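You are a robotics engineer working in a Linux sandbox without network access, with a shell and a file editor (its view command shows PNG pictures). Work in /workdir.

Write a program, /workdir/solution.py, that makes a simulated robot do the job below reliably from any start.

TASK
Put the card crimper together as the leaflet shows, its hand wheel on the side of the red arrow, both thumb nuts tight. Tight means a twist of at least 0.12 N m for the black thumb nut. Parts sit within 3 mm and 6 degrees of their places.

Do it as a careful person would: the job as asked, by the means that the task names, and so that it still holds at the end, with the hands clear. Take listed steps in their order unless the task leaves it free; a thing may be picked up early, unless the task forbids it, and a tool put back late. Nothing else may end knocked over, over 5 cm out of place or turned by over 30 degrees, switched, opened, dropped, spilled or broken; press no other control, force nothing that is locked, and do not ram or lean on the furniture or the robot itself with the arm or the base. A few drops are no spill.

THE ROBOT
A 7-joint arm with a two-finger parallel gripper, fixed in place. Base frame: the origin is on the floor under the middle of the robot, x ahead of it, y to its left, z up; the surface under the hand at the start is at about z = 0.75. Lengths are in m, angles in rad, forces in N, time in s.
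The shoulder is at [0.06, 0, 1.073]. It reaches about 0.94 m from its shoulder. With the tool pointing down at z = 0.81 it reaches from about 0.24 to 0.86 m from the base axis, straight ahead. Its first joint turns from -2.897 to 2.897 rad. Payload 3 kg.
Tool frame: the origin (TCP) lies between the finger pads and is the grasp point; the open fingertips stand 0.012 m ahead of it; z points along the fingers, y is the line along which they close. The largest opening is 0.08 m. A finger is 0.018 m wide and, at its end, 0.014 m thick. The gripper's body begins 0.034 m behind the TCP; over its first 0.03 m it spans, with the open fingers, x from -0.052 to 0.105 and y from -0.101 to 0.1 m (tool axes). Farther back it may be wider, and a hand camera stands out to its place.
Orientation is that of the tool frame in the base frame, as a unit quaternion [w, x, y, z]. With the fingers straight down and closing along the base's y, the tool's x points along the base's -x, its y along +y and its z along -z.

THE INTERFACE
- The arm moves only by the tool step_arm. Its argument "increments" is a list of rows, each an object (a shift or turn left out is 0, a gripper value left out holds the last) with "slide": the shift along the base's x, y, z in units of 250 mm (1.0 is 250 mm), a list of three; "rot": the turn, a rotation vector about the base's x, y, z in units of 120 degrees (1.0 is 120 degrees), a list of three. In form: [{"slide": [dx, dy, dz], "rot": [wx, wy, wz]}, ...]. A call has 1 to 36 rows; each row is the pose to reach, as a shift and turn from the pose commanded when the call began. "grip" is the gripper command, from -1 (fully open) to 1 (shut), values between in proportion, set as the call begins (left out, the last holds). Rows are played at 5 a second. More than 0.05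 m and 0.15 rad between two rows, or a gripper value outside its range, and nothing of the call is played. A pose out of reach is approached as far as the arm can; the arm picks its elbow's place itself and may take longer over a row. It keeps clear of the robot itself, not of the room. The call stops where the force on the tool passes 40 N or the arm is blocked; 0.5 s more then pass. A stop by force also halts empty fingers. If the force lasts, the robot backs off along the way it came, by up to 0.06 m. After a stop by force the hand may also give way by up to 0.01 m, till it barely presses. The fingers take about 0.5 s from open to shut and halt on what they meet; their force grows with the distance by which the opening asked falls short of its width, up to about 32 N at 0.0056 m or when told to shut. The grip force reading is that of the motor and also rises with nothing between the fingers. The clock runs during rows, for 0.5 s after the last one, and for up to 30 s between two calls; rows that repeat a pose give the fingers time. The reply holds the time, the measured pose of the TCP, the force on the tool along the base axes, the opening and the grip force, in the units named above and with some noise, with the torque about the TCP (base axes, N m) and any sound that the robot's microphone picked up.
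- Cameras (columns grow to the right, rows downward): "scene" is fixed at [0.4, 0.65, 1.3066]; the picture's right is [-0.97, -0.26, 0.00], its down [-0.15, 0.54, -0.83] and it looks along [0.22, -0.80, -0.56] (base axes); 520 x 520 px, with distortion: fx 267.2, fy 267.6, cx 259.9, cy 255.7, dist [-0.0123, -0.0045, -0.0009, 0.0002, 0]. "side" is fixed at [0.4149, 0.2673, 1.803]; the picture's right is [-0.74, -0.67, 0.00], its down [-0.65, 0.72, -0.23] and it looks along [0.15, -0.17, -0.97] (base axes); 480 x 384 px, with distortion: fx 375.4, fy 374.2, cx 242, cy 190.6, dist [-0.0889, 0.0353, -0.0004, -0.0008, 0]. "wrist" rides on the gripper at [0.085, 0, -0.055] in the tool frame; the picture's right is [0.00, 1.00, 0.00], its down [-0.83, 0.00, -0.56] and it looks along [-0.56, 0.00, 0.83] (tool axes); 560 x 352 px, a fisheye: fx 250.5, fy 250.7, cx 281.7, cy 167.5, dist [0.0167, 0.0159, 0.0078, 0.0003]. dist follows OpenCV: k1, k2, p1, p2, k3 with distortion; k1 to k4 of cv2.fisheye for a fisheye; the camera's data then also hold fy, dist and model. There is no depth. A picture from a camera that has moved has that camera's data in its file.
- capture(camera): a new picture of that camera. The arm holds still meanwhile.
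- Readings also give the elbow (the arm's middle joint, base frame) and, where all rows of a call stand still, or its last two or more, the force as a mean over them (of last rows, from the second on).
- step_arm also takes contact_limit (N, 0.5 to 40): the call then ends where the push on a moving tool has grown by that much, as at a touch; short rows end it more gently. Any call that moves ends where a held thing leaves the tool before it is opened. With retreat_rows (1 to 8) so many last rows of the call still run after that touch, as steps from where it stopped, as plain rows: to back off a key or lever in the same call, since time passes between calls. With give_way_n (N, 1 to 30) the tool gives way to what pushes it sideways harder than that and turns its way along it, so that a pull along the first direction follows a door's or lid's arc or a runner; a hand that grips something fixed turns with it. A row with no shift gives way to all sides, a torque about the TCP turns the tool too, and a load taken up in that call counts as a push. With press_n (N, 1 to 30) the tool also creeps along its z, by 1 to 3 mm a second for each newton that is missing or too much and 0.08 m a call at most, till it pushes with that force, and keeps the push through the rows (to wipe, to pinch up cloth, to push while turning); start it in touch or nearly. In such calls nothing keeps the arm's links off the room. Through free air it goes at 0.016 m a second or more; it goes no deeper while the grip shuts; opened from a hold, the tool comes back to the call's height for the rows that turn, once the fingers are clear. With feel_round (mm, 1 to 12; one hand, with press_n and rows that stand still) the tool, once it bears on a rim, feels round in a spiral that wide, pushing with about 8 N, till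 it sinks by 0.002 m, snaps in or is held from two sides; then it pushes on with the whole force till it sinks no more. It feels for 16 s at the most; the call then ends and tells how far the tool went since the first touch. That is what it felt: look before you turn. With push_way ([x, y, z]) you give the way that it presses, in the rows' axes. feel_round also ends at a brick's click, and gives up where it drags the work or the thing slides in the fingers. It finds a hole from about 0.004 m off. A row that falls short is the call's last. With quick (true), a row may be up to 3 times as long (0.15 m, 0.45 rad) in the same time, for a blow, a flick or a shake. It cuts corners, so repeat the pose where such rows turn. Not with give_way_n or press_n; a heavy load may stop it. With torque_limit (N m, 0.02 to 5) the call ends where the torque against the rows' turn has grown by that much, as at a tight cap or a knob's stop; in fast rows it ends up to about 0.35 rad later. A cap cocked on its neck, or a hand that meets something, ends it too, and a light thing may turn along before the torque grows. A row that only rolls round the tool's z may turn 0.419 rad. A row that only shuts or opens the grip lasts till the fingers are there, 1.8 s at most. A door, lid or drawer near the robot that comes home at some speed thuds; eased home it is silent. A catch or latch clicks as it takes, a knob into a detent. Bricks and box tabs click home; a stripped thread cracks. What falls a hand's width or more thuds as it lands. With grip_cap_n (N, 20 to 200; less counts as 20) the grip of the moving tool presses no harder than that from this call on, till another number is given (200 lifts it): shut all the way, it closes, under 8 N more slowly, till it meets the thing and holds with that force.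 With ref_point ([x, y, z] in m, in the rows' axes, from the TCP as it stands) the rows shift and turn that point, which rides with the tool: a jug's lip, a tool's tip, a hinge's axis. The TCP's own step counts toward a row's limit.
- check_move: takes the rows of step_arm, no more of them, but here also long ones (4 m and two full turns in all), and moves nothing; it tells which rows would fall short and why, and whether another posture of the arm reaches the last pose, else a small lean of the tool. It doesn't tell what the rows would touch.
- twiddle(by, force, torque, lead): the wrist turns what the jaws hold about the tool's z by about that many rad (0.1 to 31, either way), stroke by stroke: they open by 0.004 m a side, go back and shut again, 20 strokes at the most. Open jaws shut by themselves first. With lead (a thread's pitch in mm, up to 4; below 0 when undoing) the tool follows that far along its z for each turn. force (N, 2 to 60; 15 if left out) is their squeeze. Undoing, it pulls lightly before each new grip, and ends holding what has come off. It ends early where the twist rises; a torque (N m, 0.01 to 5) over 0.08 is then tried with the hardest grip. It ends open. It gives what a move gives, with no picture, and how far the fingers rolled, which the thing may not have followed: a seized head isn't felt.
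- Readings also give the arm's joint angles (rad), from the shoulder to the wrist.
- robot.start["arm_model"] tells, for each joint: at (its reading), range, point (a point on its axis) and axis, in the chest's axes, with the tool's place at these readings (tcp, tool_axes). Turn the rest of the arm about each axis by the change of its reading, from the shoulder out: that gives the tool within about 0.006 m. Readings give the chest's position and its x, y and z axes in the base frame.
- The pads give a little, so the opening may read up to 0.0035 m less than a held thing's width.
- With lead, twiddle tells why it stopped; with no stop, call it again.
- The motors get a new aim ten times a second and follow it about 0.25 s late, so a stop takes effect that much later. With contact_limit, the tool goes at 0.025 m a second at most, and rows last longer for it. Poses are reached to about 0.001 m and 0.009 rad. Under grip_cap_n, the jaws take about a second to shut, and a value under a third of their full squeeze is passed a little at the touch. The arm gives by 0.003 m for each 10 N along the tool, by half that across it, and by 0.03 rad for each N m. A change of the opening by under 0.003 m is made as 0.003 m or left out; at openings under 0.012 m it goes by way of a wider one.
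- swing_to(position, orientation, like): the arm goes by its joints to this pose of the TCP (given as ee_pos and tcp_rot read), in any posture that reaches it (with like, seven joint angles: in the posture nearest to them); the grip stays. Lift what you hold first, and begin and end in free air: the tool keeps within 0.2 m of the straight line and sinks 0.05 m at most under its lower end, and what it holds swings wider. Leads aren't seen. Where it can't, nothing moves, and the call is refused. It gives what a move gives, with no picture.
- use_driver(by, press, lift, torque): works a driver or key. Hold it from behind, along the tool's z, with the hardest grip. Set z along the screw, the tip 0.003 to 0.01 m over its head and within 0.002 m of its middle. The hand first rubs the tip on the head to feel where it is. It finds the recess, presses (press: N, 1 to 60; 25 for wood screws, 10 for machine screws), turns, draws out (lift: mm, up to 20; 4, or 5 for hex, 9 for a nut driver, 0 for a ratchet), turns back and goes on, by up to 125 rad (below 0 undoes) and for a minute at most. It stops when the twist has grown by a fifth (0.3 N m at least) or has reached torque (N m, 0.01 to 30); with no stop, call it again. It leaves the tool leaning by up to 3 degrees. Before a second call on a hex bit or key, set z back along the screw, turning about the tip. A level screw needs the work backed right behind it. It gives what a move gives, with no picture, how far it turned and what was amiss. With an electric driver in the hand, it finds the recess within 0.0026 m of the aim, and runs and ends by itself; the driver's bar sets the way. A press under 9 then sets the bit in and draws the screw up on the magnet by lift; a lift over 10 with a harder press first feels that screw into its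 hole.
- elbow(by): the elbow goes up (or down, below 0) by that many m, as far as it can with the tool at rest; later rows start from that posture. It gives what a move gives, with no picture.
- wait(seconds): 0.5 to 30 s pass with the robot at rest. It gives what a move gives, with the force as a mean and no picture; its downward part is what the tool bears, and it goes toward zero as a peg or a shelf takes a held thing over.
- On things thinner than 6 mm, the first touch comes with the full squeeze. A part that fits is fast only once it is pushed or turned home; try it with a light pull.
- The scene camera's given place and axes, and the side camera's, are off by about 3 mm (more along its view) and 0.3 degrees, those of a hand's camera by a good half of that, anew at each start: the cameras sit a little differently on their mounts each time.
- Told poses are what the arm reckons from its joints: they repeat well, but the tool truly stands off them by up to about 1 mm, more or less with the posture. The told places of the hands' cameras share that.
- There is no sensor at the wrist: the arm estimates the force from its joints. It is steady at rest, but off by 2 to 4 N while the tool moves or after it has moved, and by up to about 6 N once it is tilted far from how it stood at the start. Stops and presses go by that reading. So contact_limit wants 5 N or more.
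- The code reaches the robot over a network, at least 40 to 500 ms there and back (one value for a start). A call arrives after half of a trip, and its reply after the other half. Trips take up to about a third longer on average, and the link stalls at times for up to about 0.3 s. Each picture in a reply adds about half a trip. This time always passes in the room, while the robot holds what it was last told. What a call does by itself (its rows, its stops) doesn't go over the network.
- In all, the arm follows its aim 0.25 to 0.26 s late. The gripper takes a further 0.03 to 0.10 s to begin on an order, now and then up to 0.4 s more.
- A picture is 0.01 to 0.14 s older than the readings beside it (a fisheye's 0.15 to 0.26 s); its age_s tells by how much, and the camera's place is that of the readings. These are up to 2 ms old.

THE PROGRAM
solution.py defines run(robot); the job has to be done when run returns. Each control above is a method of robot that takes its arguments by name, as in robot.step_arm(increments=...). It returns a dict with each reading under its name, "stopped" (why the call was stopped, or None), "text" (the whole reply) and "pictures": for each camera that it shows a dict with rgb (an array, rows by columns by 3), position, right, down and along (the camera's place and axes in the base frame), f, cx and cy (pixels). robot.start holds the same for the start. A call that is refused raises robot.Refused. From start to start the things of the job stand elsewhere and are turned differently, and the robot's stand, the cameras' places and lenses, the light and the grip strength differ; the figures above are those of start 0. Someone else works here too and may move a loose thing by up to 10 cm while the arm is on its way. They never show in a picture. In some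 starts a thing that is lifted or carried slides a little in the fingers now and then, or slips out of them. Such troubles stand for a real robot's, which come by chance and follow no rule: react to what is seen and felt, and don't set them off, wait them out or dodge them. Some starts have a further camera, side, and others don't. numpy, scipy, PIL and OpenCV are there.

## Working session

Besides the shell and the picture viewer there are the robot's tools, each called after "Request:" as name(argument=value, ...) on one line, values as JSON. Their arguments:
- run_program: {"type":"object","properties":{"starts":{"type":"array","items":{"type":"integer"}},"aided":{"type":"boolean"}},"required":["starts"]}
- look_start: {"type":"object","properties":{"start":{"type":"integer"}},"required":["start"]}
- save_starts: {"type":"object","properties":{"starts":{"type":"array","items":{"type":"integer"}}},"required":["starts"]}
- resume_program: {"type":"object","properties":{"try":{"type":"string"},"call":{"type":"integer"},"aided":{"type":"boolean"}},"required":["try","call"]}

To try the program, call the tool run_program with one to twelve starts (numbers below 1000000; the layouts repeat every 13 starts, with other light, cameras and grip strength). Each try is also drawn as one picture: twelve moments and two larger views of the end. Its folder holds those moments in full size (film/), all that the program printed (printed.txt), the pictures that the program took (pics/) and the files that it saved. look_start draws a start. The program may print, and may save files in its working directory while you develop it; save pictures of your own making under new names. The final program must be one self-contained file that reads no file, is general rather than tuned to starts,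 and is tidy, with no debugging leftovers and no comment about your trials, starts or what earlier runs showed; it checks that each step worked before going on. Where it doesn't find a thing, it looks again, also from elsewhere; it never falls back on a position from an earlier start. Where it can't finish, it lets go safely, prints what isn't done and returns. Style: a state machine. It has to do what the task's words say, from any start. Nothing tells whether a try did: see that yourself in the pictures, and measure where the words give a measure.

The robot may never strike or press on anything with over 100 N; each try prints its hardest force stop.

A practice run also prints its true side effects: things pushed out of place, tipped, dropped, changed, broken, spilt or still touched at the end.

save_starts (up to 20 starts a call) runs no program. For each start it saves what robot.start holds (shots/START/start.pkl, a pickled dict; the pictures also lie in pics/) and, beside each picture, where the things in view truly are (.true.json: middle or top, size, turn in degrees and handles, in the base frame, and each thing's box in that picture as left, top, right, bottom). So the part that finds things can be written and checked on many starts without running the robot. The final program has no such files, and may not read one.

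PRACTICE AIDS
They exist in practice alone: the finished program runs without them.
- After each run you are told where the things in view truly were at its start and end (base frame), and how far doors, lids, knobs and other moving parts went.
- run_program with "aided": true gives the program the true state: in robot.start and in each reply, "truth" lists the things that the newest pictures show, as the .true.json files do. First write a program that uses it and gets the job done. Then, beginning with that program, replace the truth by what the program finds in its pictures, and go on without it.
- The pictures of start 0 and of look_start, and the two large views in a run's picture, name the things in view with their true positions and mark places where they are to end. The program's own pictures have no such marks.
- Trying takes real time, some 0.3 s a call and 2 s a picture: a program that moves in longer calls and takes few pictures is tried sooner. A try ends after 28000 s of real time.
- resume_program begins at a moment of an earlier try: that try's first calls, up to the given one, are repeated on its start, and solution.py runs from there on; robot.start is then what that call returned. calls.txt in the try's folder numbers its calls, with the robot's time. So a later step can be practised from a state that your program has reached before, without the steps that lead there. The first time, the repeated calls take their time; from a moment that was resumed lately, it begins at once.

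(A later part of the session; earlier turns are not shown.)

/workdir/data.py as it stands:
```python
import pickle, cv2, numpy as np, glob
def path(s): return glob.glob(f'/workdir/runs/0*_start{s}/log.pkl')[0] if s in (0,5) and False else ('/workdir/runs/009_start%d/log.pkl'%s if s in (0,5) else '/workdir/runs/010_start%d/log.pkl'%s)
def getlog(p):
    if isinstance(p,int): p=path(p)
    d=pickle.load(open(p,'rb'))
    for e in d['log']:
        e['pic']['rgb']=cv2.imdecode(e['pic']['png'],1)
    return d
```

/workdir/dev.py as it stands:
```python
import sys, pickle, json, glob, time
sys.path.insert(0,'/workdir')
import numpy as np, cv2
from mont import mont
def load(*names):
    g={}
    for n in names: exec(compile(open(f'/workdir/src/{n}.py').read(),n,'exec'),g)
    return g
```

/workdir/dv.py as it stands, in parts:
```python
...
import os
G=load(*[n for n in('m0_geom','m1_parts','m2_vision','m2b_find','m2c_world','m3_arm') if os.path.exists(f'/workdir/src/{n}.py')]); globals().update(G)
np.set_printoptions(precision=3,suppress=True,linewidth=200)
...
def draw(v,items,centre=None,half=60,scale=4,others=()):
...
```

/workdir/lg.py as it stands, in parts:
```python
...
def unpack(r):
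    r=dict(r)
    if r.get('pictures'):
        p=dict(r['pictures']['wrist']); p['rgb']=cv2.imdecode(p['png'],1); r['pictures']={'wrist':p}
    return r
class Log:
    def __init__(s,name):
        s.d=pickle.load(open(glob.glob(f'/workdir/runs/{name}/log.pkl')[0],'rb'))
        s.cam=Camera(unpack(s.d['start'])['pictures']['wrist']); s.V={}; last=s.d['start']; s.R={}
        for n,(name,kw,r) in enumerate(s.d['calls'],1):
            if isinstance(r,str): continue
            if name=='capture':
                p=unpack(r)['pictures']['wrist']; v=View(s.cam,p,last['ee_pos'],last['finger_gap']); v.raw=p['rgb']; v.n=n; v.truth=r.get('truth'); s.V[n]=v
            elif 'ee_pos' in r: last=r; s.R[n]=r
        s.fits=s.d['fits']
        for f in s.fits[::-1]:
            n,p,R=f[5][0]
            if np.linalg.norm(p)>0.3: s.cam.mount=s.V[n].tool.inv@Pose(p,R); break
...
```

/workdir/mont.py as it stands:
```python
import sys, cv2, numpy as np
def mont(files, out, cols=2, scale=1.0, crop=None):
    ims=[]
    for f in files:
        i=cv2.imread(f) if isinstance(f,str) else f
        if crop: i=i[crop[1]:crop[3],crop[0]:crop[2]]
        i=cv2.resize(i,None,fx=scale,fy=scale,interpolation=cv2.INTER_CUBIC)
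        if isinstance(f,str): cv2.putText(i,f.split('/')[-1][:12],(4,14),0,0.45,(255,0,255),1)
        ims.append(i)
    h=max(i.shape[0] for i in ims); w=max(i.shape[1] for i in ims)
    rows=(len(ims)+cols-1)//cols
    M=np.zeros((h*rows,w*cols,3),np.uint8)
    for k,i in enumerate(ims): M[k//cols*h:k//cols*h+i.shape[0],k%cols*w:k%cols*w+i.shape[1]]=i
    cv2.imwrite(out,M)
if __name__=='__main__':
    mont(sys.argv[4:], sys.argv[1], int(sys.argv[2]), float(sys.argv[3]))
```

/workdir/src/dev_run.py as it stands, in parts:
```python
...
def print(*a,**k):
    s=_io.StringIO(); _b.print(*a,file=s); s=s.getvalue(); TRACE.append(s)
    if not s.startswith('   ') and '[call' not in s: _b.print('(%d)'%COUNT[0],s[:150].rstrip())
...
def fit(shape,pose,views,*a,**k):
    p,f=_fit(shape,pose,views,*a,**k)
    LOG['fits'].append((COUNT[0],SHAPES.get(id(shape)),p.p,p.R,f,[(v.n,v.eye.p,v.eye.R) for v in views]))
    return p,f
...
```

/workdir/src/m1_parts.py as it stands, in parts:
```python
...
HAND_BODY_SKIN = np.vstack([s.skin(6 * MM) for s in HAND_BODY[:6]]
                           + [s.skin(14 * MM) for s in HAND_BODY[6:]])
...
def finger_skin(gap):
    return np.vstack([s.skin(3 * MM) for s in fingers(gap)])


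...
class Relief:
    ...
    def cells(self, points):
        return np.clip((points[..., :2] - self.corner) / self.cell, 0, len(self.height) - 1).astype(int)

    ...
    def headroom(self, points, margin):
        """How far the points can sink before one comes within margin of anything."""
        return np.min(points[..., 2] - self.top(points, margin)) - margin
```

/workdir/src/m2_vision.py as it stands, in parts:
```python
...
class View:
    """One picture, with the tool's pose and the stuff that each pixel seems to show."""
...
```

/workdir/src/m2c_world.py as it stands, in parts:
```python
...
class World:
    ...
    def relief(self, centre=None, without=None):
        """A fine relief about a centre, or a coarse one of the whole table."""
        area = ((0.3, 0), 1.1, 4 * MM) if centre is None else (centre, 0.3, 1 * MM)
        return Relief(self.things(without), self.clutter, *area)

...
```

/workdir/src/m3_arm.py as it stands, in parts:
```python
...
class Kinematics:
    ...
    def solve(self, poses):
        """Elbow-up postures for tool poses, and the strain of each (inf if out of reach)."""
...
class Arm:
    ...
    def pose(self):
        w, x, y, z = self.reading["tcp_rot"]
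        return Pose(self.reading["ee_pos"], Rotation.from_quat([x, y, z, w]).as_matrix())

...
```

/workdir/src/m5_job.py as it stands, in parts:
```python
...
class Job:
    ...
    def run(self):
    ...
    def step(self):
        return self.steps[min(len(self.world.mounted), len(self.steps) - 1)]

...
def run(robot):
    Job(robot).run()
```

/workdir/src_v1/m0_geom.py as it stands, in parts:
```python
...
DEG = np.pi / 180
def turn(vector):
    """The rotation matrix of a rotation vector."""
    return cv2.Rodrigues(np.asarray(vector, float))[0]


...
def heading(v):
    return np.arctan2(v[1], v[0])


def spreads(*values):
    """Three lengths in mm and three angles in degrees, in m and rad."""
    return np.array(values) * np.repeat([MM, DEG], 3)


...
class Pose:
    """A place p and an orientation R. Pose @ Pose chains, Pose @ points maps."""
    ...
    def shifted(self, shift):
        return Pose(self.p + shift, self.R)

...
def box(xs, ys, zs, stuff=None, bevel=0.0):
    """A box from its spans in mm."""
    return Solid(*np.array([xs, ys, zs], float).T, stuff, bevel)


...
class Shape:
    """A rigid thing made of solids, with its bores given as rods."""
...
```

```bash
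cd /workdir && grep -v "^    [a-z]* *[a-z]* [a-z]* *0\.\|fittings" runs/014_start0/trace.txt | cut -c1-170 | awk 'NR<14 || NR>70' | head -190
```

```text
SWEEP [call 0, t 0, cpu 0] 
OVERVIEW [call 13, t 19, cpu 2] 
CALIBRATE [call 30, t 39, cpu 3] 
   found 0.7219616 mount [-0.901  1.115  0.667 -0.905 -4.031 -5.808]
EXAMINE [call 39, t 55, cpu 33] 
   examine hand wheel roller 0.74 [0.76  0.347 0.785] [-0.017 -0.011  1.   ]
examine: the hand has no room to take the hand wheel roller
RECOVER [call 45, t 97, cpu 36] 
OVERVIEW [call 47, t 103, cpu 36] 
CALIBRATE [call 64, t 120, cpu 39] 
   found 0.6789702 mount [-1.053 -0.397  0.675 -2.417 -4.015 -9.233]
EXAMINE [call 73, t 139, cpu 60] 
   examine hand wheel roller 0.53 [0.76  0.347 0.781] [ 0.281 -0.034  0.959]
   plan 0.71 False [0.    0.    0.003] [ 0.208  0.    -0.978] 0.052000000000000005
PICK [call 307, t 646, cpu 200] [ 0.38  0.57  0.21  1.74 -0.22  0.92 -0.58]
   last look 0.49 [-0.376 -0.634  0.157 -0.263  0.966 15.383]
   gap 0.0356 [-0.9  1.2  1.3]
ALIGN [call 314, t 661, cpu 200] [ 0.1   0.84  0.53  1.65 -0.43  0.86 -2.18]
   hold [np.float64(0.66), np.float64(0.6)] [  0.052   0.179  -1.971   1.936 -11.95    9.716]
   hold [np.float64(0.61), np.float64(0.57)] [ 0.429 -0.079  0.096  0.133  7.376  0.558]
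   frame 0.82 [ 0.092  1.02  -0.636  4.208  2.677  1.673]
   hold [np.float64(0.62), np.float64(0.57)] [-0.051  0.089 -0.065 -0.251 -2.542 -1.323]
   frame 0.76 [-0.023  0.011  0.027  0.44   0.553 -0.026]
INSERT [call 321, t 673, cpu 202] [-0.42  0.53  0.57  1.92 -0.27  0.98 -2.71]
   lowered True 0.4 [-2.8  1.  -0.1]
RELEASE [call 325, t 683, cpu 202] 
VERIFY [call 327, t 687, cpu 202] 
   frame 0.67 [-0.065  0.18  -0.066  0.841 -2.114  1.469]
   over [np.float64(0.64), np.float64(0.53)]
   verify 0.64 [-0.999 -0.104 -0.76 ] 0.3
EXAMINE [call 334, t 702, cpu 202] 
   examine brass block 0.79 [ 0.724 -0.125  0.773] [-0.015 -0.003  1.   ]
   plan 0.8 False [0.    0.    0.013] [ 0.  0. -1.] 0.039
PICK [call 339, t 711, cpu 205] [-0.18  0.69  0.    1.62 -0.07  0.89 -0.64]
   last look 0.71 [ 0.041  0.272  0.091 -1.804 -2.148  2.768]
   gap 0.0228 [-1.   1.5  2. ]
   [346 step_arm] stopped in row 5: the held thing left the tool; the commanded pose is now the measured one [] {'wrist_force': [-0.8, 1.1, 2.3], 'ft_torque': [-0.26, 0.0
pick: the brass block has slipped out
RECOVER [call 346, t 723, cpu 205] 
OVERVIEW [call 349, t 730, cpu 205] 
CALIBRATE [call 366, t 748, cpu 208] 
   found 0.7420964 mount [-2.055  1.501  0.344 -1.682 -0.303 -0.381]
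EXAMINE [call 375, t 769, cpu 226] 
   examine brass block 0.77 [ 0.685 -0.277  0.772] [-0.002  0.007  1.   ]
   plan 0.8 False [0.    0.    0.013] [ 0.  0. -1.] 0.039
PICK [call 382, t 800, cpu 229] [-0.36  0.71 -0.06  1.59 -0.02  0.91 -0.67]
   last look 0.75 [-0.162  0.467  0.189 -0.813 -3.387  2.826]
   gap 0.0228 [-0.2  1.4  1.7]
ALIGN [call 389, t 813, cpu 229] [-0.3   0.75 -0.13  1.66  0.13  0.74 -0.17]
   hold [np.float64(0.7), np.float64(0.63)] [  0.463   0.373  -1.533   2.147 -33.776   6.056]
   hold [np.float64(0.71), np.float64(0.66)] [ 0.363 -0.08  -0.334  3.412  3.083  1.302]
   frame 0.68 [-0.361  0.299 -0.19   2.981  2.001 -0.684]
   hold [np.float64(0.71), np.float64(0.66)] [ 0.472 -0.105 -0.13   7.324 58.461  1.683]
   frame 0.63 [ 0.03   0.066  0.279  1.014  0.705 -0.523]
INSERT [call 396, t 827, cpu 231] [-0.13  0.56  0.25  1.8  -0.22  0.83 -1.19]
   lowered True 17.3 [-2.7 -2.2  0.4]
   [401 step_arm] stopped in row 3: it sank and bears again, or is held from two sides; the commanded pose is now the measured one [] {'wrist_force': [-1.8, -0.2, 2.9], '
   felt [ -0.205  -1.023   0.686  14.823 -14.027  -1.249]
RELEASE [call 401, t 841, cpu 231] 
VERIFY [call 403, t 844, cpu 231] 
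   frame 0.73 [-0.371  0.299  0.037 -2.542  1.437  1.863]
   over [np.float64(0.61), np.float64(0.57)]
   verify 0.61 [ 0.424  0.15  -0.379] 1.9
EXAMINE [call 408, t 855, cpu 231] 
   examine brass block 0.79 [ 0.723 -0.123  0.773] [-0.017  0.003  1.   ]
   plan 0.82 False [0.    0.    0.013] [ 0.  0. -1.] 0.039
PICK [call 413, t 864, cpu 234] [-0.23  0.69  0.06  1.63 -0.13  0.89 -0.61]
   last look 0.76 [ 0.175 -0.011  0.123 -2.478 -0.872  3.127]
   gap 0.0228 [-1.1  0.1  2.1]
ALIGN [call 420, t 878, cpu 235] [-0.14  0.71 -0.05  1.72  0.04  0.7   0.04]
   hold [np.float64(0.7), np.float64(0.66)] [  0.135   0.352   1.82    5.782 -28.901  -1.975]
   hold [np.float64(0.68), np.float64(0.63)] [-0.695  0.07   0.52  -0.699 21.179  0.471]
   frame 0.6 [ 0.596 -0.483  0.351 -1.673 -2.625  0.129]
   hold [np.float64(0.68), np.float64(0.63)] [ 0.725  0.002 -0.345 -0.92  32.756  3.894]
   frame 0.6 [ 0.135 -0.129  0.033 -1.456 -1.969 -0.274]
INSERT [call 427, t 891, cpu 236] [-0.18  0.21  0.33  2.34 -0.14  0.61 -1.16]
   lowered True 9.9 [-0.7  1.5 -0.5]
   [430 step_arm] stopped in row 3: it sank and bears again, or is held from two sides; the commanded pose is now the measured one [] {'wrist_force': [0.9, 0.8, 2.2], 'me
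   felt [-0.964 -0.737 -0.478  9.714 -8.433 -2.214]
RELEASE [call 430, t 902, cpu 236] 
VERIFY [call 432, t 905, cpu 236] 
   frame 0.73 [-0.087  0.308 -0.411 -1.568  0.721 -1.058]
   over [np.float64(0.62), np.float64(0.57)]
   verify 0.62 [-0.543 -0.47  -0.325] 1.1
EXAMINE [call 437, t 915, cpu 237] 
   examine bridge 0.66 [ 0.78  -0.213  0.767] [-0.08   0.017  0.997]
   plan 2.21 False [0.    0.    0.009] [ 0.  0. -1.] 0.07200000000000001
PICK [call 442, t 924, cpu 239] [-0.4   0.82  0.15  1.3  -0.19  1.11 -0.62]
   last look 0.58 [ -0.282   0.596   0.372 -16.976   1.878  -5.626]
   gap 0.0561 [-2.5  0.   2.9]
   [449 step_arm] stopped in row 6: the held thing left the tool; the commanded pose is now the measured one [] {'wrist_force': [0.5, -2.0, 1.5], 'ft_torque': [0.08, 0.24
pick: the bridge has slipped out
RECOVER [call 449, t 938, cpu 239] 
OVERVIEW [call 452, t 946, cpu 239] 
CALIBRATE [call 469, t 964, cpu 248] 
   found 0.6979563 mount [-2.001  2.273  0.372 -0.144 -0.616  2.167]
EXAMINE [call 478, t 992, cpu 259] 
   examine bridge 0.7 [ 0.783 -0.212  0.765] [-0.106  0.023  0.994]
examine: the hand has no room to take the bridge
RECOVER [call 485, t 1014, cpu 260] 
SWEEP [call 487, t 1018, cpu 260] 
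OVERVIEW [call 500, t 1037, cpu 266] 
CALIBRATE [call 517, t 1061, cpu 267] 
   found 0.73002917 mount [-1.879  1.811  0.288 -0.288 -1.817  0.552]
EXAMINE [call 526, t 1078, cpu 282] 
   examine bridge 0.68 [ 0.782 -0.212  0.771] [-0.036  0.004  0.999]
   plan 0.4 False [0.    0.    0.003] [ 0.  0. -1.] 0.07200000000000001
PICK [call 533, t 1106, cpu 284] [-0.08  0.84 -0.32  1.29  0.19  1.11 -0.81]
   last look 0.76 [-0.233 -0.472  0.338  7.29   3.756 -0.198]
   gap 0.0558 [-0.2 -1.4  3.6]
ALIGN [call 540, t 1120, cpu 284] [ 0.08  1.06 -0.55  1.25  0.61  0.96  1.04]
   hold [np.float64(0.61), np.float64(0.56)] [-0.005  0.333 -0.591  2.908 -5.666  1.463]
   hold [np.float64(0.6), np.float64(0.55)] [ 0.029  0.139  0.123  3.148  1.753 -0.484]
   frame 0.8 [-0.117 -0.937  0.306  1.307  0.757 -2.213]
   hold [np.float64(0.66), np.float64(0.61)] [ 0.022 -0.028  0.017  3.839 -0.055  0.395]
   frame 0.81 [-0.039  0.064  0.003  0.821  0.304 -0.243]
INSERT [call 548, t 1139, cpu 286] [-0.12  0.34  0.24  2.1  -0.14  0.72 -2.77]
   lowered True 0.2 [-0.5 -1.1  1. ]
RELEASE [call 552, t 1147, cpu 286] 
VERIFY [call 554, t 1150, cpu 286] 
   frame 0.48 [ 0.137  0.519  0.151 -0.759  0.459  2.474]
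   over [np.float64(0.69), np.float64(0.64)]
   verify 0.69 [ 0.831  1.162 -1.646] 0.9
EXAMINE [call 560, t 1163, cpu 286] 
   examine thumb nut 0.73 [ 0.66  -0.054  0.759] [-0.027  0.007  1.   ]
   plan 0.33 False [0.    0.    0.009] [ 0.  0. -1.] 0.043
PICK [call 565, t 1173, cpu 289] [-0.07  0.45 -0.03  2.01 -0.06  0.75 -0.66]
   last look 0.64 [ 0.113 -0.508  0.014  1.304  2.986  0.064]
   gap 0.0271 [-0.9 -0.4  2.6]
ALIGN [call 572, t 1186, cpu 289] [-0.28  0.6   0.18  2.02 -0.21  0.52 -1.74]
   hold [np.float64(0.75), np.float64(0.7)] [ 0.74   0.619 -0.896 -6.374 -1.53  -0.025]
   hold [np.float64(0.77), np.float64(0.73)] [-1.049 -0.022  0.738 -3.093  1.752 -0.006]
   frame 0.72 [-0.046 -0.245 -0.226 -0.109 -1.728  1.187]
   hold [np.float64(0.77), np.float64(0.71)] [ 0.468  0.182 -0.259 -5.682  0.828 -0.025]
   frame 0.75 [ 0.032  0.027 -0.08   0.47  -0.604 -1.241]
INSERT [call 579, t 1196, cpu 290] [-0.24  0.53  0.39  1.79 -0.24  0.86 -2.19]
   lowered True 7.0 [0.5 1.2 2.6]
SCREW [call 583, t 1201, cpu 290] 
   twiddled None 20.246 0.898
   twiddled None 15.708 0.8954
   twiddled the twist at the wrist rose to the torque asked for 2.059 0.8949
VERIFY [call 587, t 1350, cpu 291] 
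   frame 0.78 [ 0.016  0.798  0.029 -1.483  0.959 -0.601]
   over [np.float64(0.78), np.float64(0.73)]
   verify 0.78 [-0.028 -0.034  0.376] 1.2
EXAMINE [call 592, t 1357, cpu 291] 
   examine thumb nut 0.69 [ 0.627 -0.22   0.758] [-0.02   0.016  1.   ]
   plan 0.33 False [0.    0.    0.009] [ 0.  0. -1.] 0.043
PICK [call 597, t 1367, cpu 294] [-0.32  0.54 -0.04  1.94 -0.05  0.72 -0.64]
   last look 0.68 [ 0.238  0.173  0.158  1.274 -2.248  0.244]
   gap 0.0271 [-0.5 -0.2  0.8]
ALIGN [call 604, t 1379, cpu 294] [-0.35  0.6  -0.02  2.    0.01  0.52 -0.63]
   hold [np.float64(0.76), np.float64(0.72)] [ 0.487  0.587 -0.596 -5.947 28.661  0.156]
   hold [np.float64(0.82), np.float64(0.76)] [-0.231  0.092  0.131 -8.386 -5.112  0.175]
   frame 0.7 [ 0.665  0.001  1.103 -1.883 -4.526  4.149]
   hold [np.float64(0.77), np.float64(0.73)] [ 1.142 -0.089 -0.766  2.671  1.305 -0.048]
   frame 0.7 [ 0.278 -0.133  0.046 -0.819 -3.142 -0.754]
INSERT [call 611, t 1388, cpu 295] [ 0.03  0.12  0.09  2.38 -0.05  0.61  0.06]
   lowered True 7.0 [0.6 0.9 2. ]
SCREW [call 615, t 1393, cpu 295] 
   twiddled None 17.453 0.896
   twiddled None 15.708 0.8935
   twiddled the twist at the wrist rose to the torque asked for 4.224 0.8925
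VERIFY [call 619, t 1549, cpu 295] 
   frame 0.75 [-0.852 -0.468 -1.038 -0.115  1.76  -6.8  ]
   over [np.float64(0.7), np.float64(0.65)]
   verify 0.7 [0.597 0.14  0.662] 2.2
RETIGHTEN [call 624, t 1559, cpu 296] 
   twiddled the twist at the wrist rose to the torque asked for 0.035 0.8947
INSPECT [call 629, t 1580, cpu 296] 
   frame 0.81 [0.397 0.141 1.014 0.466 4.405 0.552]
   inspect the hand wheel roller 0.88 [-0.946  0.645 -3.071] 0.4
inspect: the hand wheel roller seems to be off its seat
   inspect the plain roller 0.87 [ 0.768 -1.812 -1.824] 0.3
inspect: the plain roller seems to be off its seat
   inspect a brass block 0.0 [0. 0. 0.] 0.0
   inspect a brass block 0.0 [0. 0. 0.] 0.0
   inspect the bridge 0.76 [ 0.326  0.67  -1.746] 0.5
   inspect a thumb nut 0.75 [-0.104 -0.57  -0.783] 0.5
   inspect a thumb nut 0.75 [ 0.013 -0.346 -0.856] 0.5
REPORT [call 638, t 1601, cpu 298] 
The crimper is together and both thumb nuts are tight.
```

```bash
cd /workdir && sed -n '/call 19[0-9]/,$p' runs/014_start6/trace.txt | cut -c1-170 | head -100
```

```text
VERIFY [call 190, t 381, cpu 55] 
   frame 0.52 [ 0.085  0.103 -0.612  0.887  2.46   0.782]
   over [np.float64(0.76), np.float64(0.71)]
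   verify 0.76 [ 0.461  0.521 -0.967] 1.0
EXAMINE [call 197, t 396, cpu 55] 
   examine thumb nut 0.79 [ 0.662 -0.203  0.766] [-0.011  0.002  1.   ]
   plan 0.0 False [0.    0.    0.007] [ 0.  0. -1.] 0.043
PICK [call 203, t 406, cpu 58] [-0.7   0.64  0.42  1.82 -0.41  0.83 -0.42]
   last look 0.0 [-1.564  0.439  0.055  0.567  0.405  0.022]
pick: the thumb nut has moved
RECOVER [call 205, t 414, cpu 58] 
OVERVIEW [call 207, t 419, cpu 58] 
    frame 0.44 [0.57  0.005 0.75 ]
    frame 0.23 [0.576 0.024 0.75 ]
    frame 0.19 [ 0.714 -0.057  0.75 ]
CALIBRATE [call 225, t 442, cpu 64] 
   found 0.7638351 mount [-2.341  0.232  0.636 -2.62   7.196  3.97 ]
    board 0.52 [0.682 0.238 0.749]
    board 0.58 [ 0.672 -0.298  0.75 ]
    thumb nut 0.78 [ 0.643 -0.255  0.768]
    thumb nut 0.89 [ 0.571 -0.31   0.76 ]
   fittings [0.15 0.51 0.09 0.07]
   fittings [0.09 0.11 0.08 0.6 ]
EXAMINE [call 235, t 466, cpu 77] 
   examine thumb nut 0.82 [ 0.646 -0.256  0.765] [-0.019  0.007  1.   ]
   plan 0.33 False [0.    0.    0.009] [ 0.  0. -1.] 0.043
PICK [call 241, t 488, cpu 79] [-0.41  0.59  0.01  1.82 -0.08  0.8  -0.63]
   last look 0.74 [-1.163 -0.109  0.27   5.01   3.882  0.298]
   gap 0.0264 [-3.1 -1.   0.8]
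ALIGN [call 248, t 504, cpu 79] [-0.82  0.71  0.42  1.85 -0.44  0.66 -2.66]
   hold [np.float64(0.84), np.float64(0.8)] [ -0.11    0.295  -0.834  -1.5   -19.812   0.006]
   hold [np.float64(0.82), np.float64(0.77)] [ 0.241  0.167 -0.165 -6.751  3.274 -0.088]
   frame 0.74 [-0.926 -0.3   -0.299 -2.39   3.795 -0.886]
   hold [np.float64(0.83), np.float64(0.78)] [ 0.174 -0.156 -0.115  2.058  0.469  0.009]
   frame 0.8 [-0.064  0.232 -0.181 -0.782  1.71   2.283]
INSERT [call 255, t 516, cpu 81] [-0.19  0.32  0.2   2.09 -0.11  0.76 -0.43]
   lowered True 7.3 [-2.2 -1.1  1.2]
SCREW [call 259, t 522, cpu 81] 
   twiddled None 17.977 0.8978
   twiddled None 19.373 0.8939
   twiddled the twist at the wrist rose to the torque asked for 0.209 0.8939
VERIFY [call 263, t 672, cpu 81] 
   frame 0.65 [0.085 1.005 1.001 2.516 0.447 3.787]
   over [np.float64(0.84), np.float64(0.79)]
   verify 0.84 [-0.122 -0.769  0.119] 0.8
EXAMINE [call 268, t 681, cpu 82] 
   examine thumb nut 0.79 [ 0.574 -0.312  0.759] [-0.2    0.091  0.975]
   plan 2.04 False [0.    0.    0.011] [ 0.  0. -1.] 0.043
PICK [call 273, t 691, cpu 84] [-0.3   0.53 -0.24  1.98  0.1   0.71 -0.74]
   last look 0.8 [ 0.636  0.046  0.195  0.011 -0.79   0.306]
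   gap 0.0274 [-2.3 -0.1  3.4]
ALIGN [call 280, t 703, cpu 84] [-0.44  0.56 -0.08  2.16  0.3   0.21 -0.88]
   hold [np.float64(0.8), np.float64(0.76)] [ 1.095  0.41  -2.037  4.518 71.329 -0.354]
   hold [np.float64(0.82), np.float64(0.77)] [-0.111 -0.142  0.116  3.839 15.663 -0.336]
   frame 0.84 [ 0.505 -0.254 -0.666  1.148  0.01   1.007]
   hold [np.float64(0.76), np.float64(0.71)] [ 0.923  0.055 -0.572  2.658  3.181 -0.242]
   frame 0.78 [-0.023 -0.289 -0.151  0.109 -0.18  -2.705]
INSERT [call 287, t 713, cpu 85] [ 0.04 -0.08 -0.03  2.65  0.05  0.49 -0.3 ]
   lowered True 15.3 [-2.8 -1.4  2.5]
   [292 step_arm] stopped in row 3: it sank and bears again, or is held from two sides; the commanded pose is now the measured one [] {'wrist_force': [-2.0, -1.5, 3.1], '
   felt [-1.483 -0.25   6.902  3.2   -2.758 -5.634]
SCREW [call 292, t 722, cpu 85] 
   twiddled None 17.628 0.898
   twiddled None 18.85 0.8949
   twiddled the twist at the wrist rose to the torque asked for 1.065 0.8943
VERIFY [call 296, t 870, cpu 86] 
   frame 0.55 [-0.74  -0.928 -0.5    0.476 -1.709 -4.356]
   over [np.float64(0.76), np.float64(0.71)]
   verify 0.76 [ 0.678  0.452 -0.657] 2.6
RETIGHTEN [call 301, t 881, cpu 86] 
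   twiddled the twist at the wrist rose to the torque asked for 0.017 0.8921
INSPECT [call 306, t 901, cpu 86] 
   frame 0.8 [ 0.392  1.122  0.221 -0.486  1.291  5.604]
   inspect the hand wheel roller 0.94 [ 1.28   0.864 -2.994] 0.5
inspect: the hand wheel roller seems to be off its seat
   inspect the plain roller 0.81 [ 0.043 -1.241 -1.921] 0.2
   inspect a brass block 0.0 [0. 0. 0.] 0.0
   inspect a brass block 0.0 [0. 0. 0.] 0.0
   inspect the bridge 0.83 [ 0.331  0.571 -1.168] 1.0
   inspect a thumb nut 0.88 [ 0.158 -0.293 -0.199] 0.9
   inspect a thumb nut 0.8 [-0.286  0.337 -0.142] 0.1
REPORT [call 314, t 920, cpu 88] 
The crimper is together and both thumb nuts are tight.
```

```bash
cd /workdir && cat > rp.py <<'E'
from dev import *
import builtins
G=load('m0_geom','m1_parts','m2_vision','m2b_find','m2c_world','m3_arm','m4_plan','m5_job'); globals().update(G)
np.set_printoptions(precision=3,suppress=True,linewidth=200,legacy='1.25')
from dv import draw
from lg import unpack
class Stop(Exception): pass
class Replay:
    class Refused(Exception): pass
    def __init__(s,name,upto):
        s.d=pickle.load(open(f'/workdir/runs/{name}/log.pkl','rb')); s.start=unpack(s.d['start']); s.n=0; s.upto=upto
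    def __getattr__(s,name):
        def g(**kw):
            if s.n>=s.upto: raise Stop()
            C=s.d['calls']
            if name=='capture':
                while C[s.n][0]!='capture':
                    s.n+=1
                    if not isinstance(C[s.n-1][2],str): s.job.arm.reading=C[s.n-1][2]
            elif C[s.n][0]=='capture': return s.job.arm.reading
            s.n+=1; r=C[s.n-1][2]
            if isinstance(r,str): raise s.Refused(r)
            return unpack(r)
        return g
def replay(name,upto,quiet=False):
    r=Replay(name,upto); J=Job(r); r.job=J; J.V={}
    G['STATE']=lambda j,s: None if quiet else builtins.print(s.__name__.upper(),r.n)
    G['print']=(lambda *a,**k:None) if quiet else builtins.print
    def look():
        rep=r.capture(camera='wrist'); p=rep['pictures']['wrist']
        v=View(J.camera,p,J.arm.pose.p,J.arm.gap); v.raw=p['rgb']; v.n=r.n; v.truth=rep.get('truth'); J.V[r.n]=v; return v
    J.look=look
    try: J.run()
    except Stop: pass
    G['print']=builtins.print
    return J
def reliefpic(rel,tools=(),scale=1):
    im=cv2.applyColorMap(np.clip((rel.height-0.75)*255/0.12,0,255).astype(np.uint8),cv2.COLORMAP_TURBO)
    for pts in tools:
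        for i,j in rel.cells(pts): im[i,j]=255
    return cv2.resize(im[::-1,::-1].copy(),None,fx=scale,fy=scale,interpolation=cv2.INTER_NEAREST)
E
cat > t14.py <<'E'
from rp import *
J=replay('014_start0',45)
W=J.world; part=J.part
print(W.leaflet.pose.p,heading(W.leaflet.pose.R[:,0])/DEG,len(W.clutter))
g=J.step.grasps; tools=[part.pose@x.pose for x in g]
st=np.maximum(*(J.arm.kinematics.solve([t.shifted(up*Z) for t in tools])[1] for up in (0,0.05)))
print(len(g),np.isfinite(st).sum())
around,bare=W.relief(part.pose.p),W.relief(part.pose.p,part)
for x,t,s in list(zip(g,tools,st))[::5]:
    if np.isfinite(s): print(x.pose.R[:,2],x.pose.R[0,0]>0,round(s,2),round(around.headroom(t@finger_skin(0.046),0.001)*1000,1),round(around.headroom(t@HAND_BODY_SKIN,0.002)*1000,1))
mont([reliefpic(around),reliefpic(W.relief())],'v/a.png',2)
E
OMP_NUM_THREADS=1 python3 t14.py
```

```text
SWEEP 0
    frame 0.73 [0.636 0.067 0.751]
OVERVIEW 13
CALIBRATE 30
   found 0.7219616 mount [-0.901  1.115  0.667 -0.905 -4.031 -5.808]
    board 0.57 [ 0.74  -0.211  0.75 ]
    board 0.45 [0.716 0.345 0.75 ]
    bridge 0.71 [ 0.781 -0.215  0.767]
    hand wheel roller 0.73 [0.76  0.348 0.784]
    plain roller 0.59 [0.619 0.357 0.773]
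    plain roller 0.59 [0.619 0.357 0.774]
    plain roller 0.36 [ 0.273 -0.219  0.771]
    plain roller 0.16 [ 1.063 -0.026  0.766]
    plain roller 0.38 [ 0.254 -0.242  0.757]
    plain roller 0.64 [0.618 0.355 0.776]
    brass block 0.71 [ 0.726 -0.127  0.77 ]
    brass block 0.58 [ 0.686 -0.278  0.771]
    thumb nut 0.9 [ 0.66  -0.055  0.757]
    thumb nut 0.77 [ 0.626 -0.221  0.757]
   fittings [0.12 0.18 0.17 0.62]
   fittings [0.04 1.36 0.07 0.12]
EXAMINE 39
   examine hand wheel roller 0.74 [0.76  0.347 0.785] [-0.017 -0.011  1.   ]
examine: the hand has no room to take the hand wheel roller
RECOVER 45
[0.803 0.184 0.75 ] -93.5 41
250 97
[-0.407  0.    -0.914] False 0.54 14.4 -10.1
[-0.407 -0.236 -0.882] False 1.08 -18.9 -41.8
[-0.407  0.236 -0.882] False 0.23 -20.1 -10.1
[-0.407  0.457 -0.791] False 0.35 -34.8 -38.3
[-0.588  0.    -0.809] False 0.27 14.1 -16.8
[-0.588 -0.209 -0.781] False 0.45 -22.4 -45.4
[-0.588  0.209 -0.781] False 0.43 -22.4 -12.3
[-0.588  0.405 -0.701] False 0.88 -35.6 -40.4
[ 0.  0. -1.] True 0.06 17.0 -4.7
[ 0.     0.259 -0.966] True 0.02 7.7 -4.8
[ 0.     0.5   -0.866] True 0.19 -31.8 -33.4
[ 0.208  0.253 -0.945] True 0.05 6.4 -1.9
[ 0.208  0.489 -0.847] True 0.19 -33.4 -30.7
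[ 0.407  0.236 -0.882] True 0.77 -18.9 2.1
[ 0.407  0.457 -0.791] True 0.19 -34.8 -26.9
[-0.208  0.    -0.978] True 0.02 15.4 -2.8
[-0.208  0.253 -0.945] True 0.0 -18.6 -7.7
[-0.208  0.489 -0.847] True 0.14 -33.3 -36.1
```

View /workdir/v/a.png

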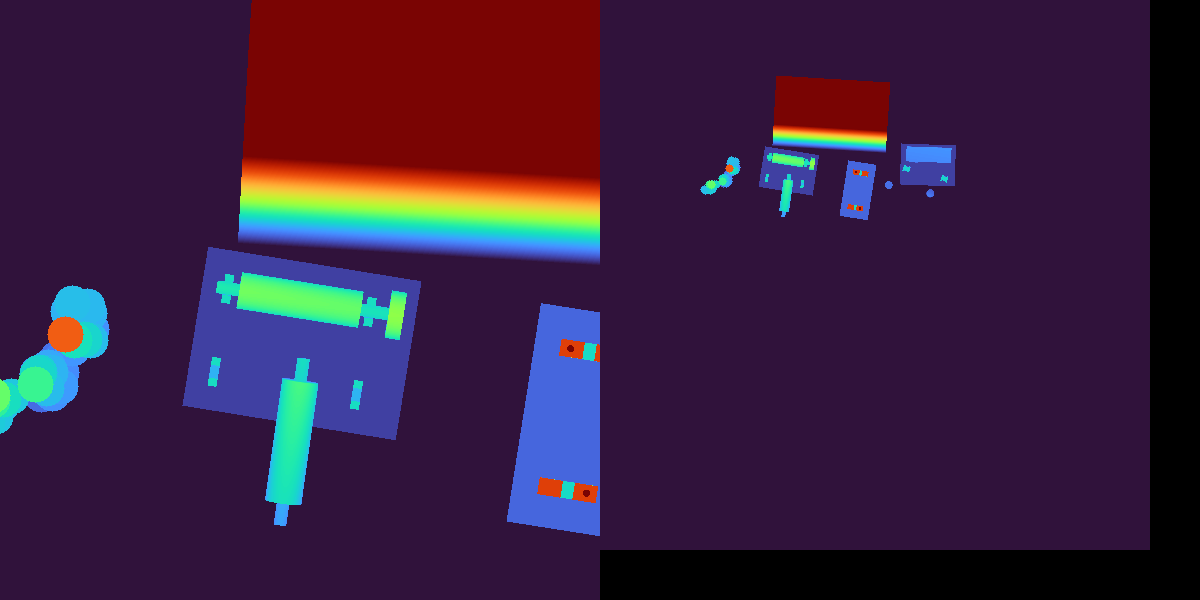

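```bash
cd /workdir && cat > t15.py <<'E'
from rp import *
ims=[]
for name,up in (('014_start0',39),('014_start6',39)):
    r=Replay(name,1000)
    for n,(nm,kw,rep) in enumerate(r.d['calls'],1):
        T=[t for t in (rep.get('truth') or []) if 'leaflet' in t['name'] or 'board' in t['name'] or 'cradle' in t['name']]
        if T: print(n,T); break
    print(sorted({t['name'] for _,_,rep in r.d['calls'] for t in (rep.get('truth') or [])}))
    G['World'].take_stock=lambda *a:None
    J=replay(name,up,True)
    L=J.world.leaflet; print(L.pose.p,heading(L.pose.R[:,0])/DEG)
    for n in sorted(J.V)[9:18:3]:
        ims.append(draw(J.V[n],[(Shape([box((-225,225),(0,335),(-1,0))],0.005),L.pose)],None,scale=1.7))
mont(ims,'v/a.png',2)
E
OMP_NUM_THREADS=1 python3 t15.py
```

```text
4 [{'name': 'bridge board', 'centre': [0.738, -0.211, 0.758], 'size': [0.215, 0.16, 0.016], 'yaw': -92.0, 'tilt': 0, 'foot_top_z': [0.75, 0.766]}]
['black thumb nut', 'brass pressure block', 'bridge board', 'crimper bridge', 'crimper frame', 'crimper leaflet', 'hand wheel roller', 'plain roller', 'roller cradle', 'teal t-shirt']
[0.803 0.184 0.75 ] -93.5
4 [{'name': 'bridge board', 'centre': [0.674, -0.298, 0.758], 'size': [0.215, 0.16, 0.016], 'yaw': -111.0, 'tilt': 0, 'foot_top_z': [0.75, 0.766]}]
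['black thumb nut', 'brass pressure block', 'bridge board', 'crimper bridge', 'crimper frame', 'crimper leaflet', 'hand wheel roller', 'plain roller', 'roller cradle', 'teal t-shirt']
[ 0.796 -0.034  0.75 ] -93.5
```

View /workdir/v/a.png

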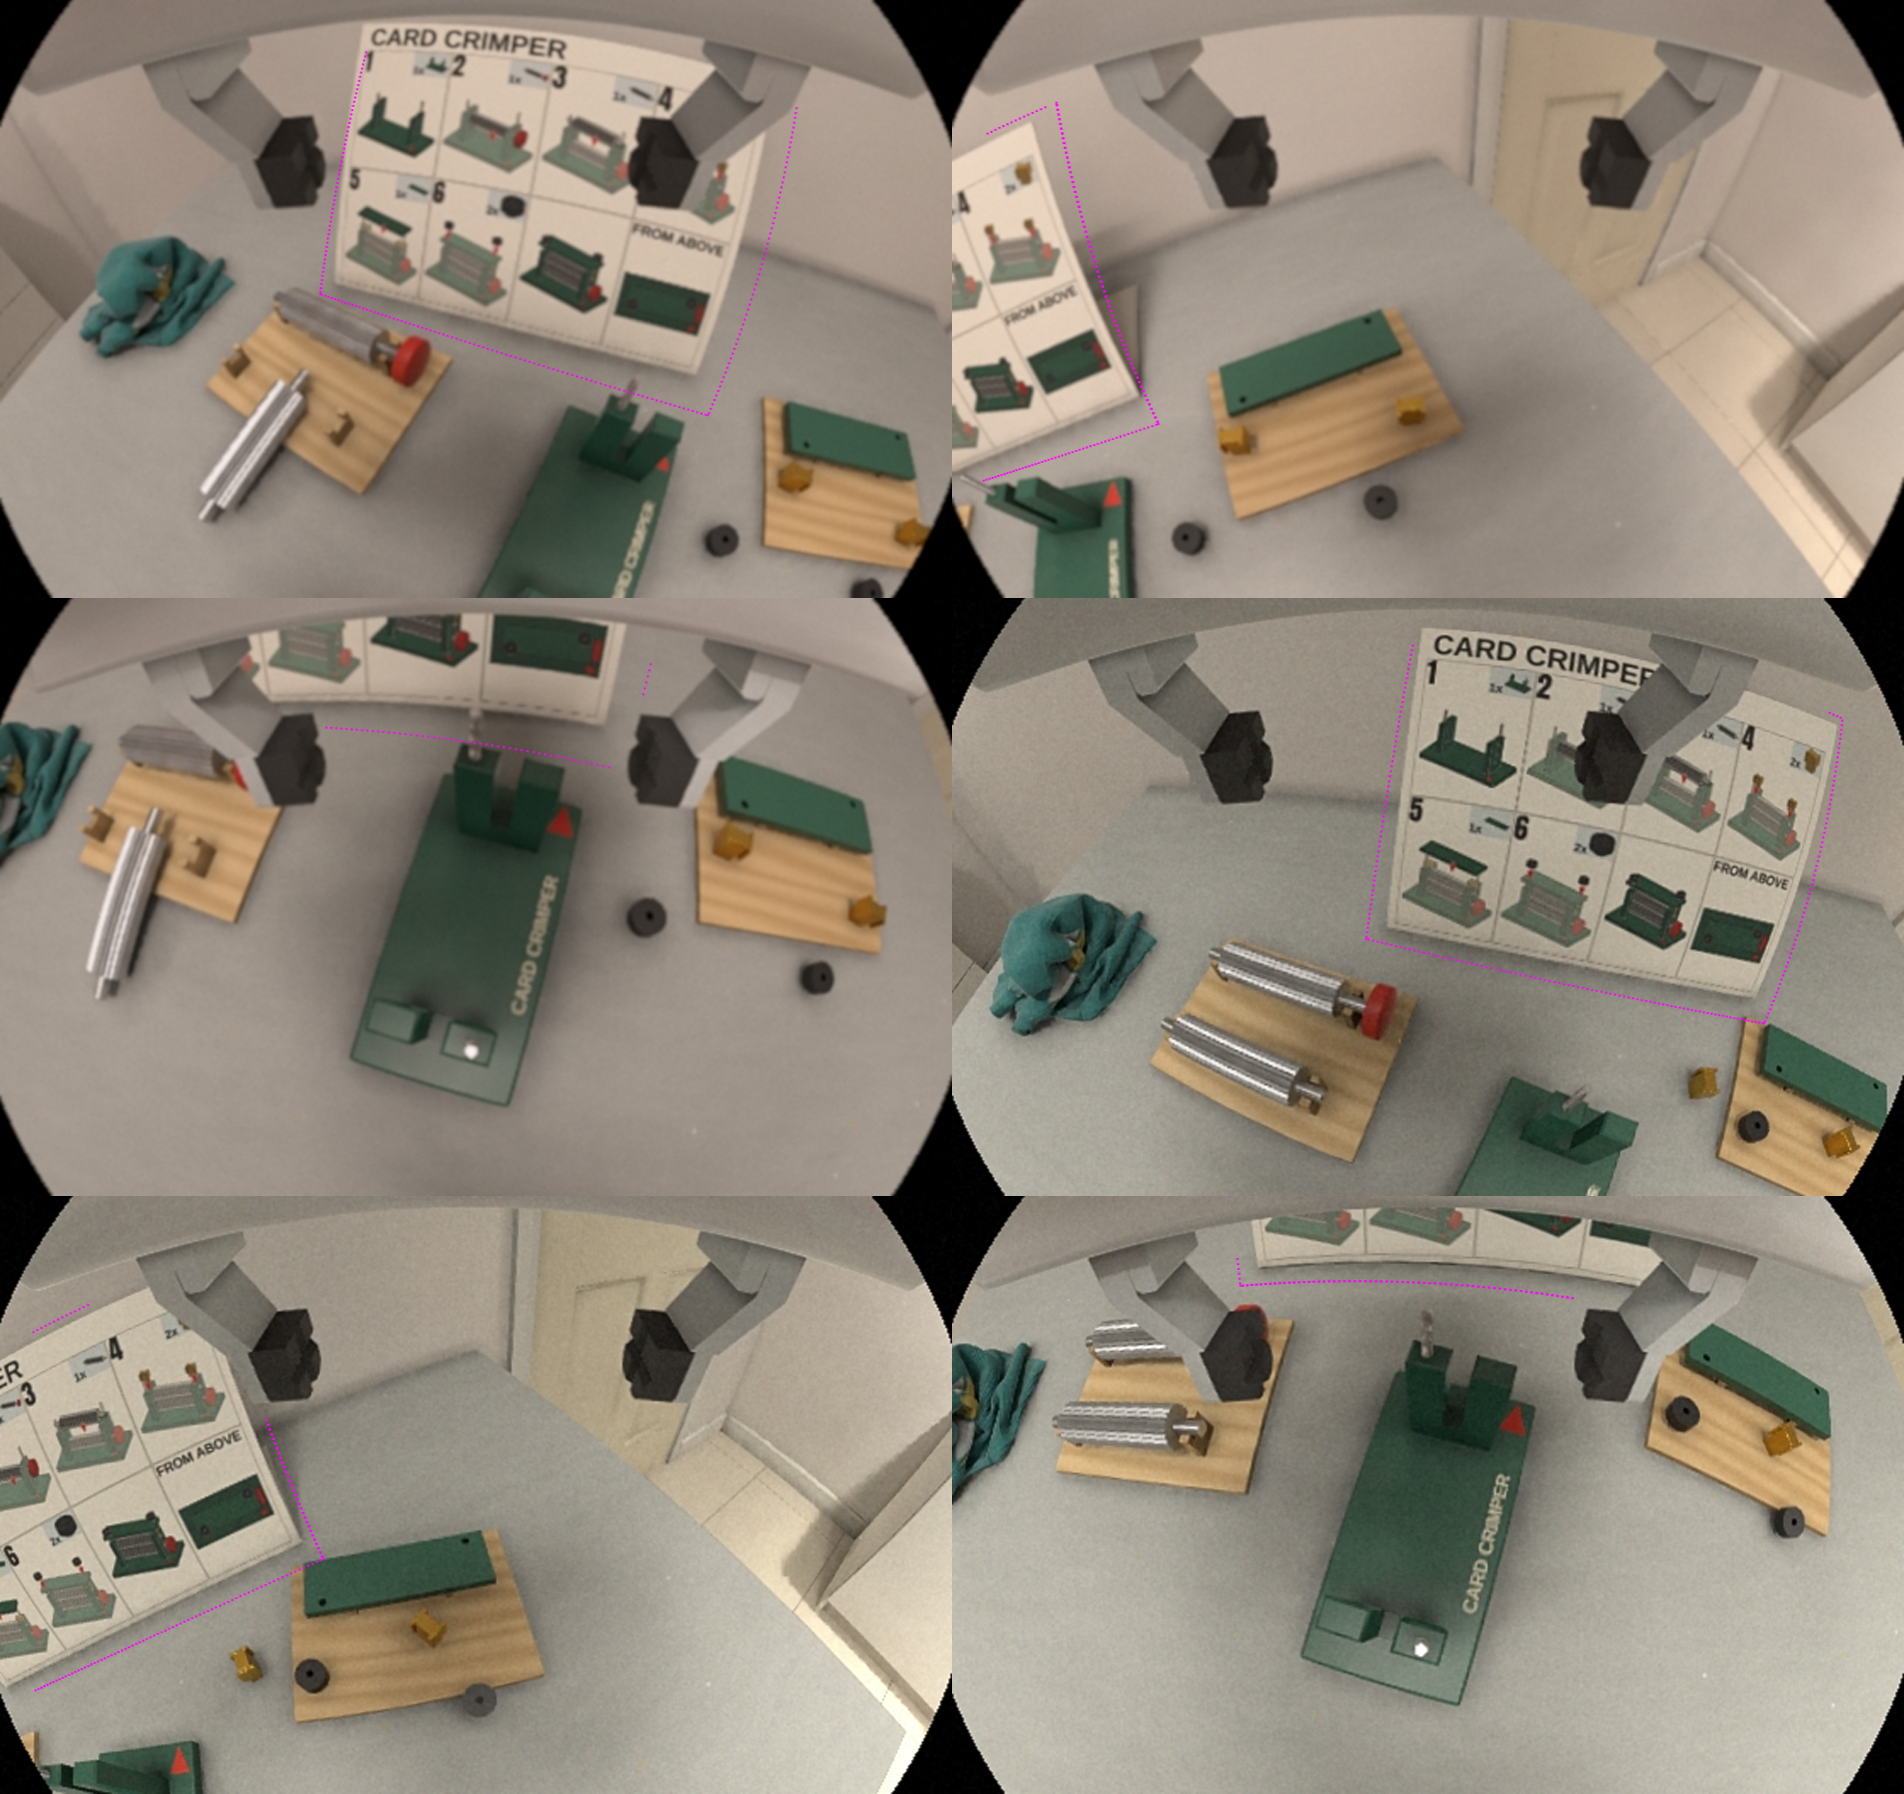

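```bash
cd /workdir && cat > t15.py <<'E'
from rp import *
for name,up in (('014_start0',39),('014_start6',39)):
    r=Replay(name,1000); seen={}
    for n,(nm,kw,rep) in enumerate(r.d['calls'],1):
        for t in rep.get('truth') or []:
            if t['name'] in('crimper leaflet','roller cradle','teal t-shirt'): seen.setdefault(t['name'],t)
    for t in seen.values(): print(t)
    G['World'].take_stock=lambda *a:None
    J=replay(name,up,True)
    V=[J.V[n] for n in sorted(J.V)]
    t=seen['crimper leaflet']; R=turn(Z*t['yaw']*DEG)
    best=[]
    for slope in (53,54,55,56):
      for w in (208,210,212):
        for h in (316,320,324):
            S=Shape([box((-w,w),(0,h),(-1,0))],0.01)
            P=Pose(np.r_[t['centre'][:2],0.752]-R[:,1]*0.094,R@turn(X*slope*DEG))
            p,f=fit(S,P,V[6:],[J.world.frame],spreads(20,20,3,0.01,0.01,3),(8,5,3,2,1.5))
            best.append((round(f,3),slope,w,h,(R.T@(p.p-np.r_[t['centre'][:2],0.75]))*1000,round(heading(p.R[:,0])/DEG,1)))
    for b in sorted(best,key=lambda b:-b[0])[:5]: print(b)
E
OMP_NUM_THREADS=1 python3 t15.py
```

```text
{'name': 'roller cradle', 'centre': [0.717, 0.344, 0.769], 'size': [0.215, 0.16, 0.038], 'yaw': -99.0, 'tilt': 0, 'foot_top_z': [0.75, 0.788]}
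{'name': 'teal t-shirt', 'centre': [0.725, 0.631, 0.782], 'corners': [[0.626, 0.676, 0.752], [0.795, 0.532, 0.753], [0.826, 0.58, 0.754], [0.677, 0.749, 0.758]], 'top_z': 0.861, 'own_corners': [[0.804, 0.635, 0.751], [0.732, 0.627, 0.751], [0.675, 0.729, 0.751], [0.779, 0.554, 0.751]], 'lies_open': 0.2, 'neck': [0.641, 0.654, 0.755]}
{'name': 'crimper leaflet', 'centre': [0.929, 0.185, 0.883], 'size': [0.42, 0.193, 0.265], 'yaw': -91.0, 'tilt': 0, 'foot_top_z': [0.75, 1.015]}
(0.713, 56, 210, 324, array([   1.07 , -102.415,   12.011]), -90.3)
(0.71, 56, 210, 316, array([   1.058, -102.331,   11.909]), -90.3)
(0.71, 56, 210, 320, array([   1.072, -102.442,   12.043]), -90.3)
(0.695, 55, 210, 324, array([   0.987, -102.337,   11.925]), -90.3)
(0.693, 55, 210, 320, array([   0.994, -102.324,   11.908]), -90.3)
{'name': 'crimper leaflet', 'centre': [0.915, -0.039, 0.883], 'size': [0.42, 0.193, 0.265], 'yaw': -92.0, 'tilt': 0, 'foot_top_z': [0.75, 1.015]}
{'name': 'roller cradle', 'centre': [0.683, 0.238, 0.769], 'size': [0.215, 0.16, 0.038], 'yaw': -96.0, 'tilt': 0, 'foot_top_z': [0.75, 0.788]}
{'name': 'teal t-shirt', 'centre': [0.675, 0.531, 0.782], 'corners': [[0.576, 0.575, 0.752], [0.746, 0.431, 0.753], [0.776, 0.48, 0.754], [0.628, 0.648, 0.758]], 'top_z': 0.861, 'own_corners': [[0.754, 0.535, 0.751], [0.682, 0.527, 0.751], [0.626, 0.629, 0.751], [0.73, 0.454, 0.751]], 'lies_open': 0.2, 'neck': [0.591, 0.554, 0.755]}
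(0.768, 56, 210, 324, array([   1.337, -103.334,   13.217]), -92.1)
(0.763, 56, 210, 320, array([   1.31 , -103.16 ,   13.023]), -92.1)
(0.756, 56, 210, 316, array([   1.331, -103.199,   13.065]), -92.1)
(0.753, 55, 210, 324, array([   1.101, -103.513,   13.462]), -92.1)
(0.751, 55, 208, 324, array([   1.412, -102.723,   12.583]), -92.1)
```

```bash
cd /workdir && cat > t15.py <<'E'
from rp import *
name='014_start6'
G['World'].take_stock=lambda *a:None
J=replay(name,39,True)
V=[J.V[n] for n in sorted(J.V)]
R=turn(Z*-92.1*DEG); c=np.array([0.915,-0.039,0.75])
S=Shape([box((-210,210),(0,328),(-0.5,0))],0.01)
P=Pose(c-R[:,1]*0.0965,R@turn(X*54*DEG))
ims=[draw(V[k],[(S,P)],None,scale=1.7) for k in (2,5,10,14,15,16)]
mont(ims,'v/a.png',2)
E
OMP_NUM_THREADS=1 python3 t15.py
```

```text
(no output)
```

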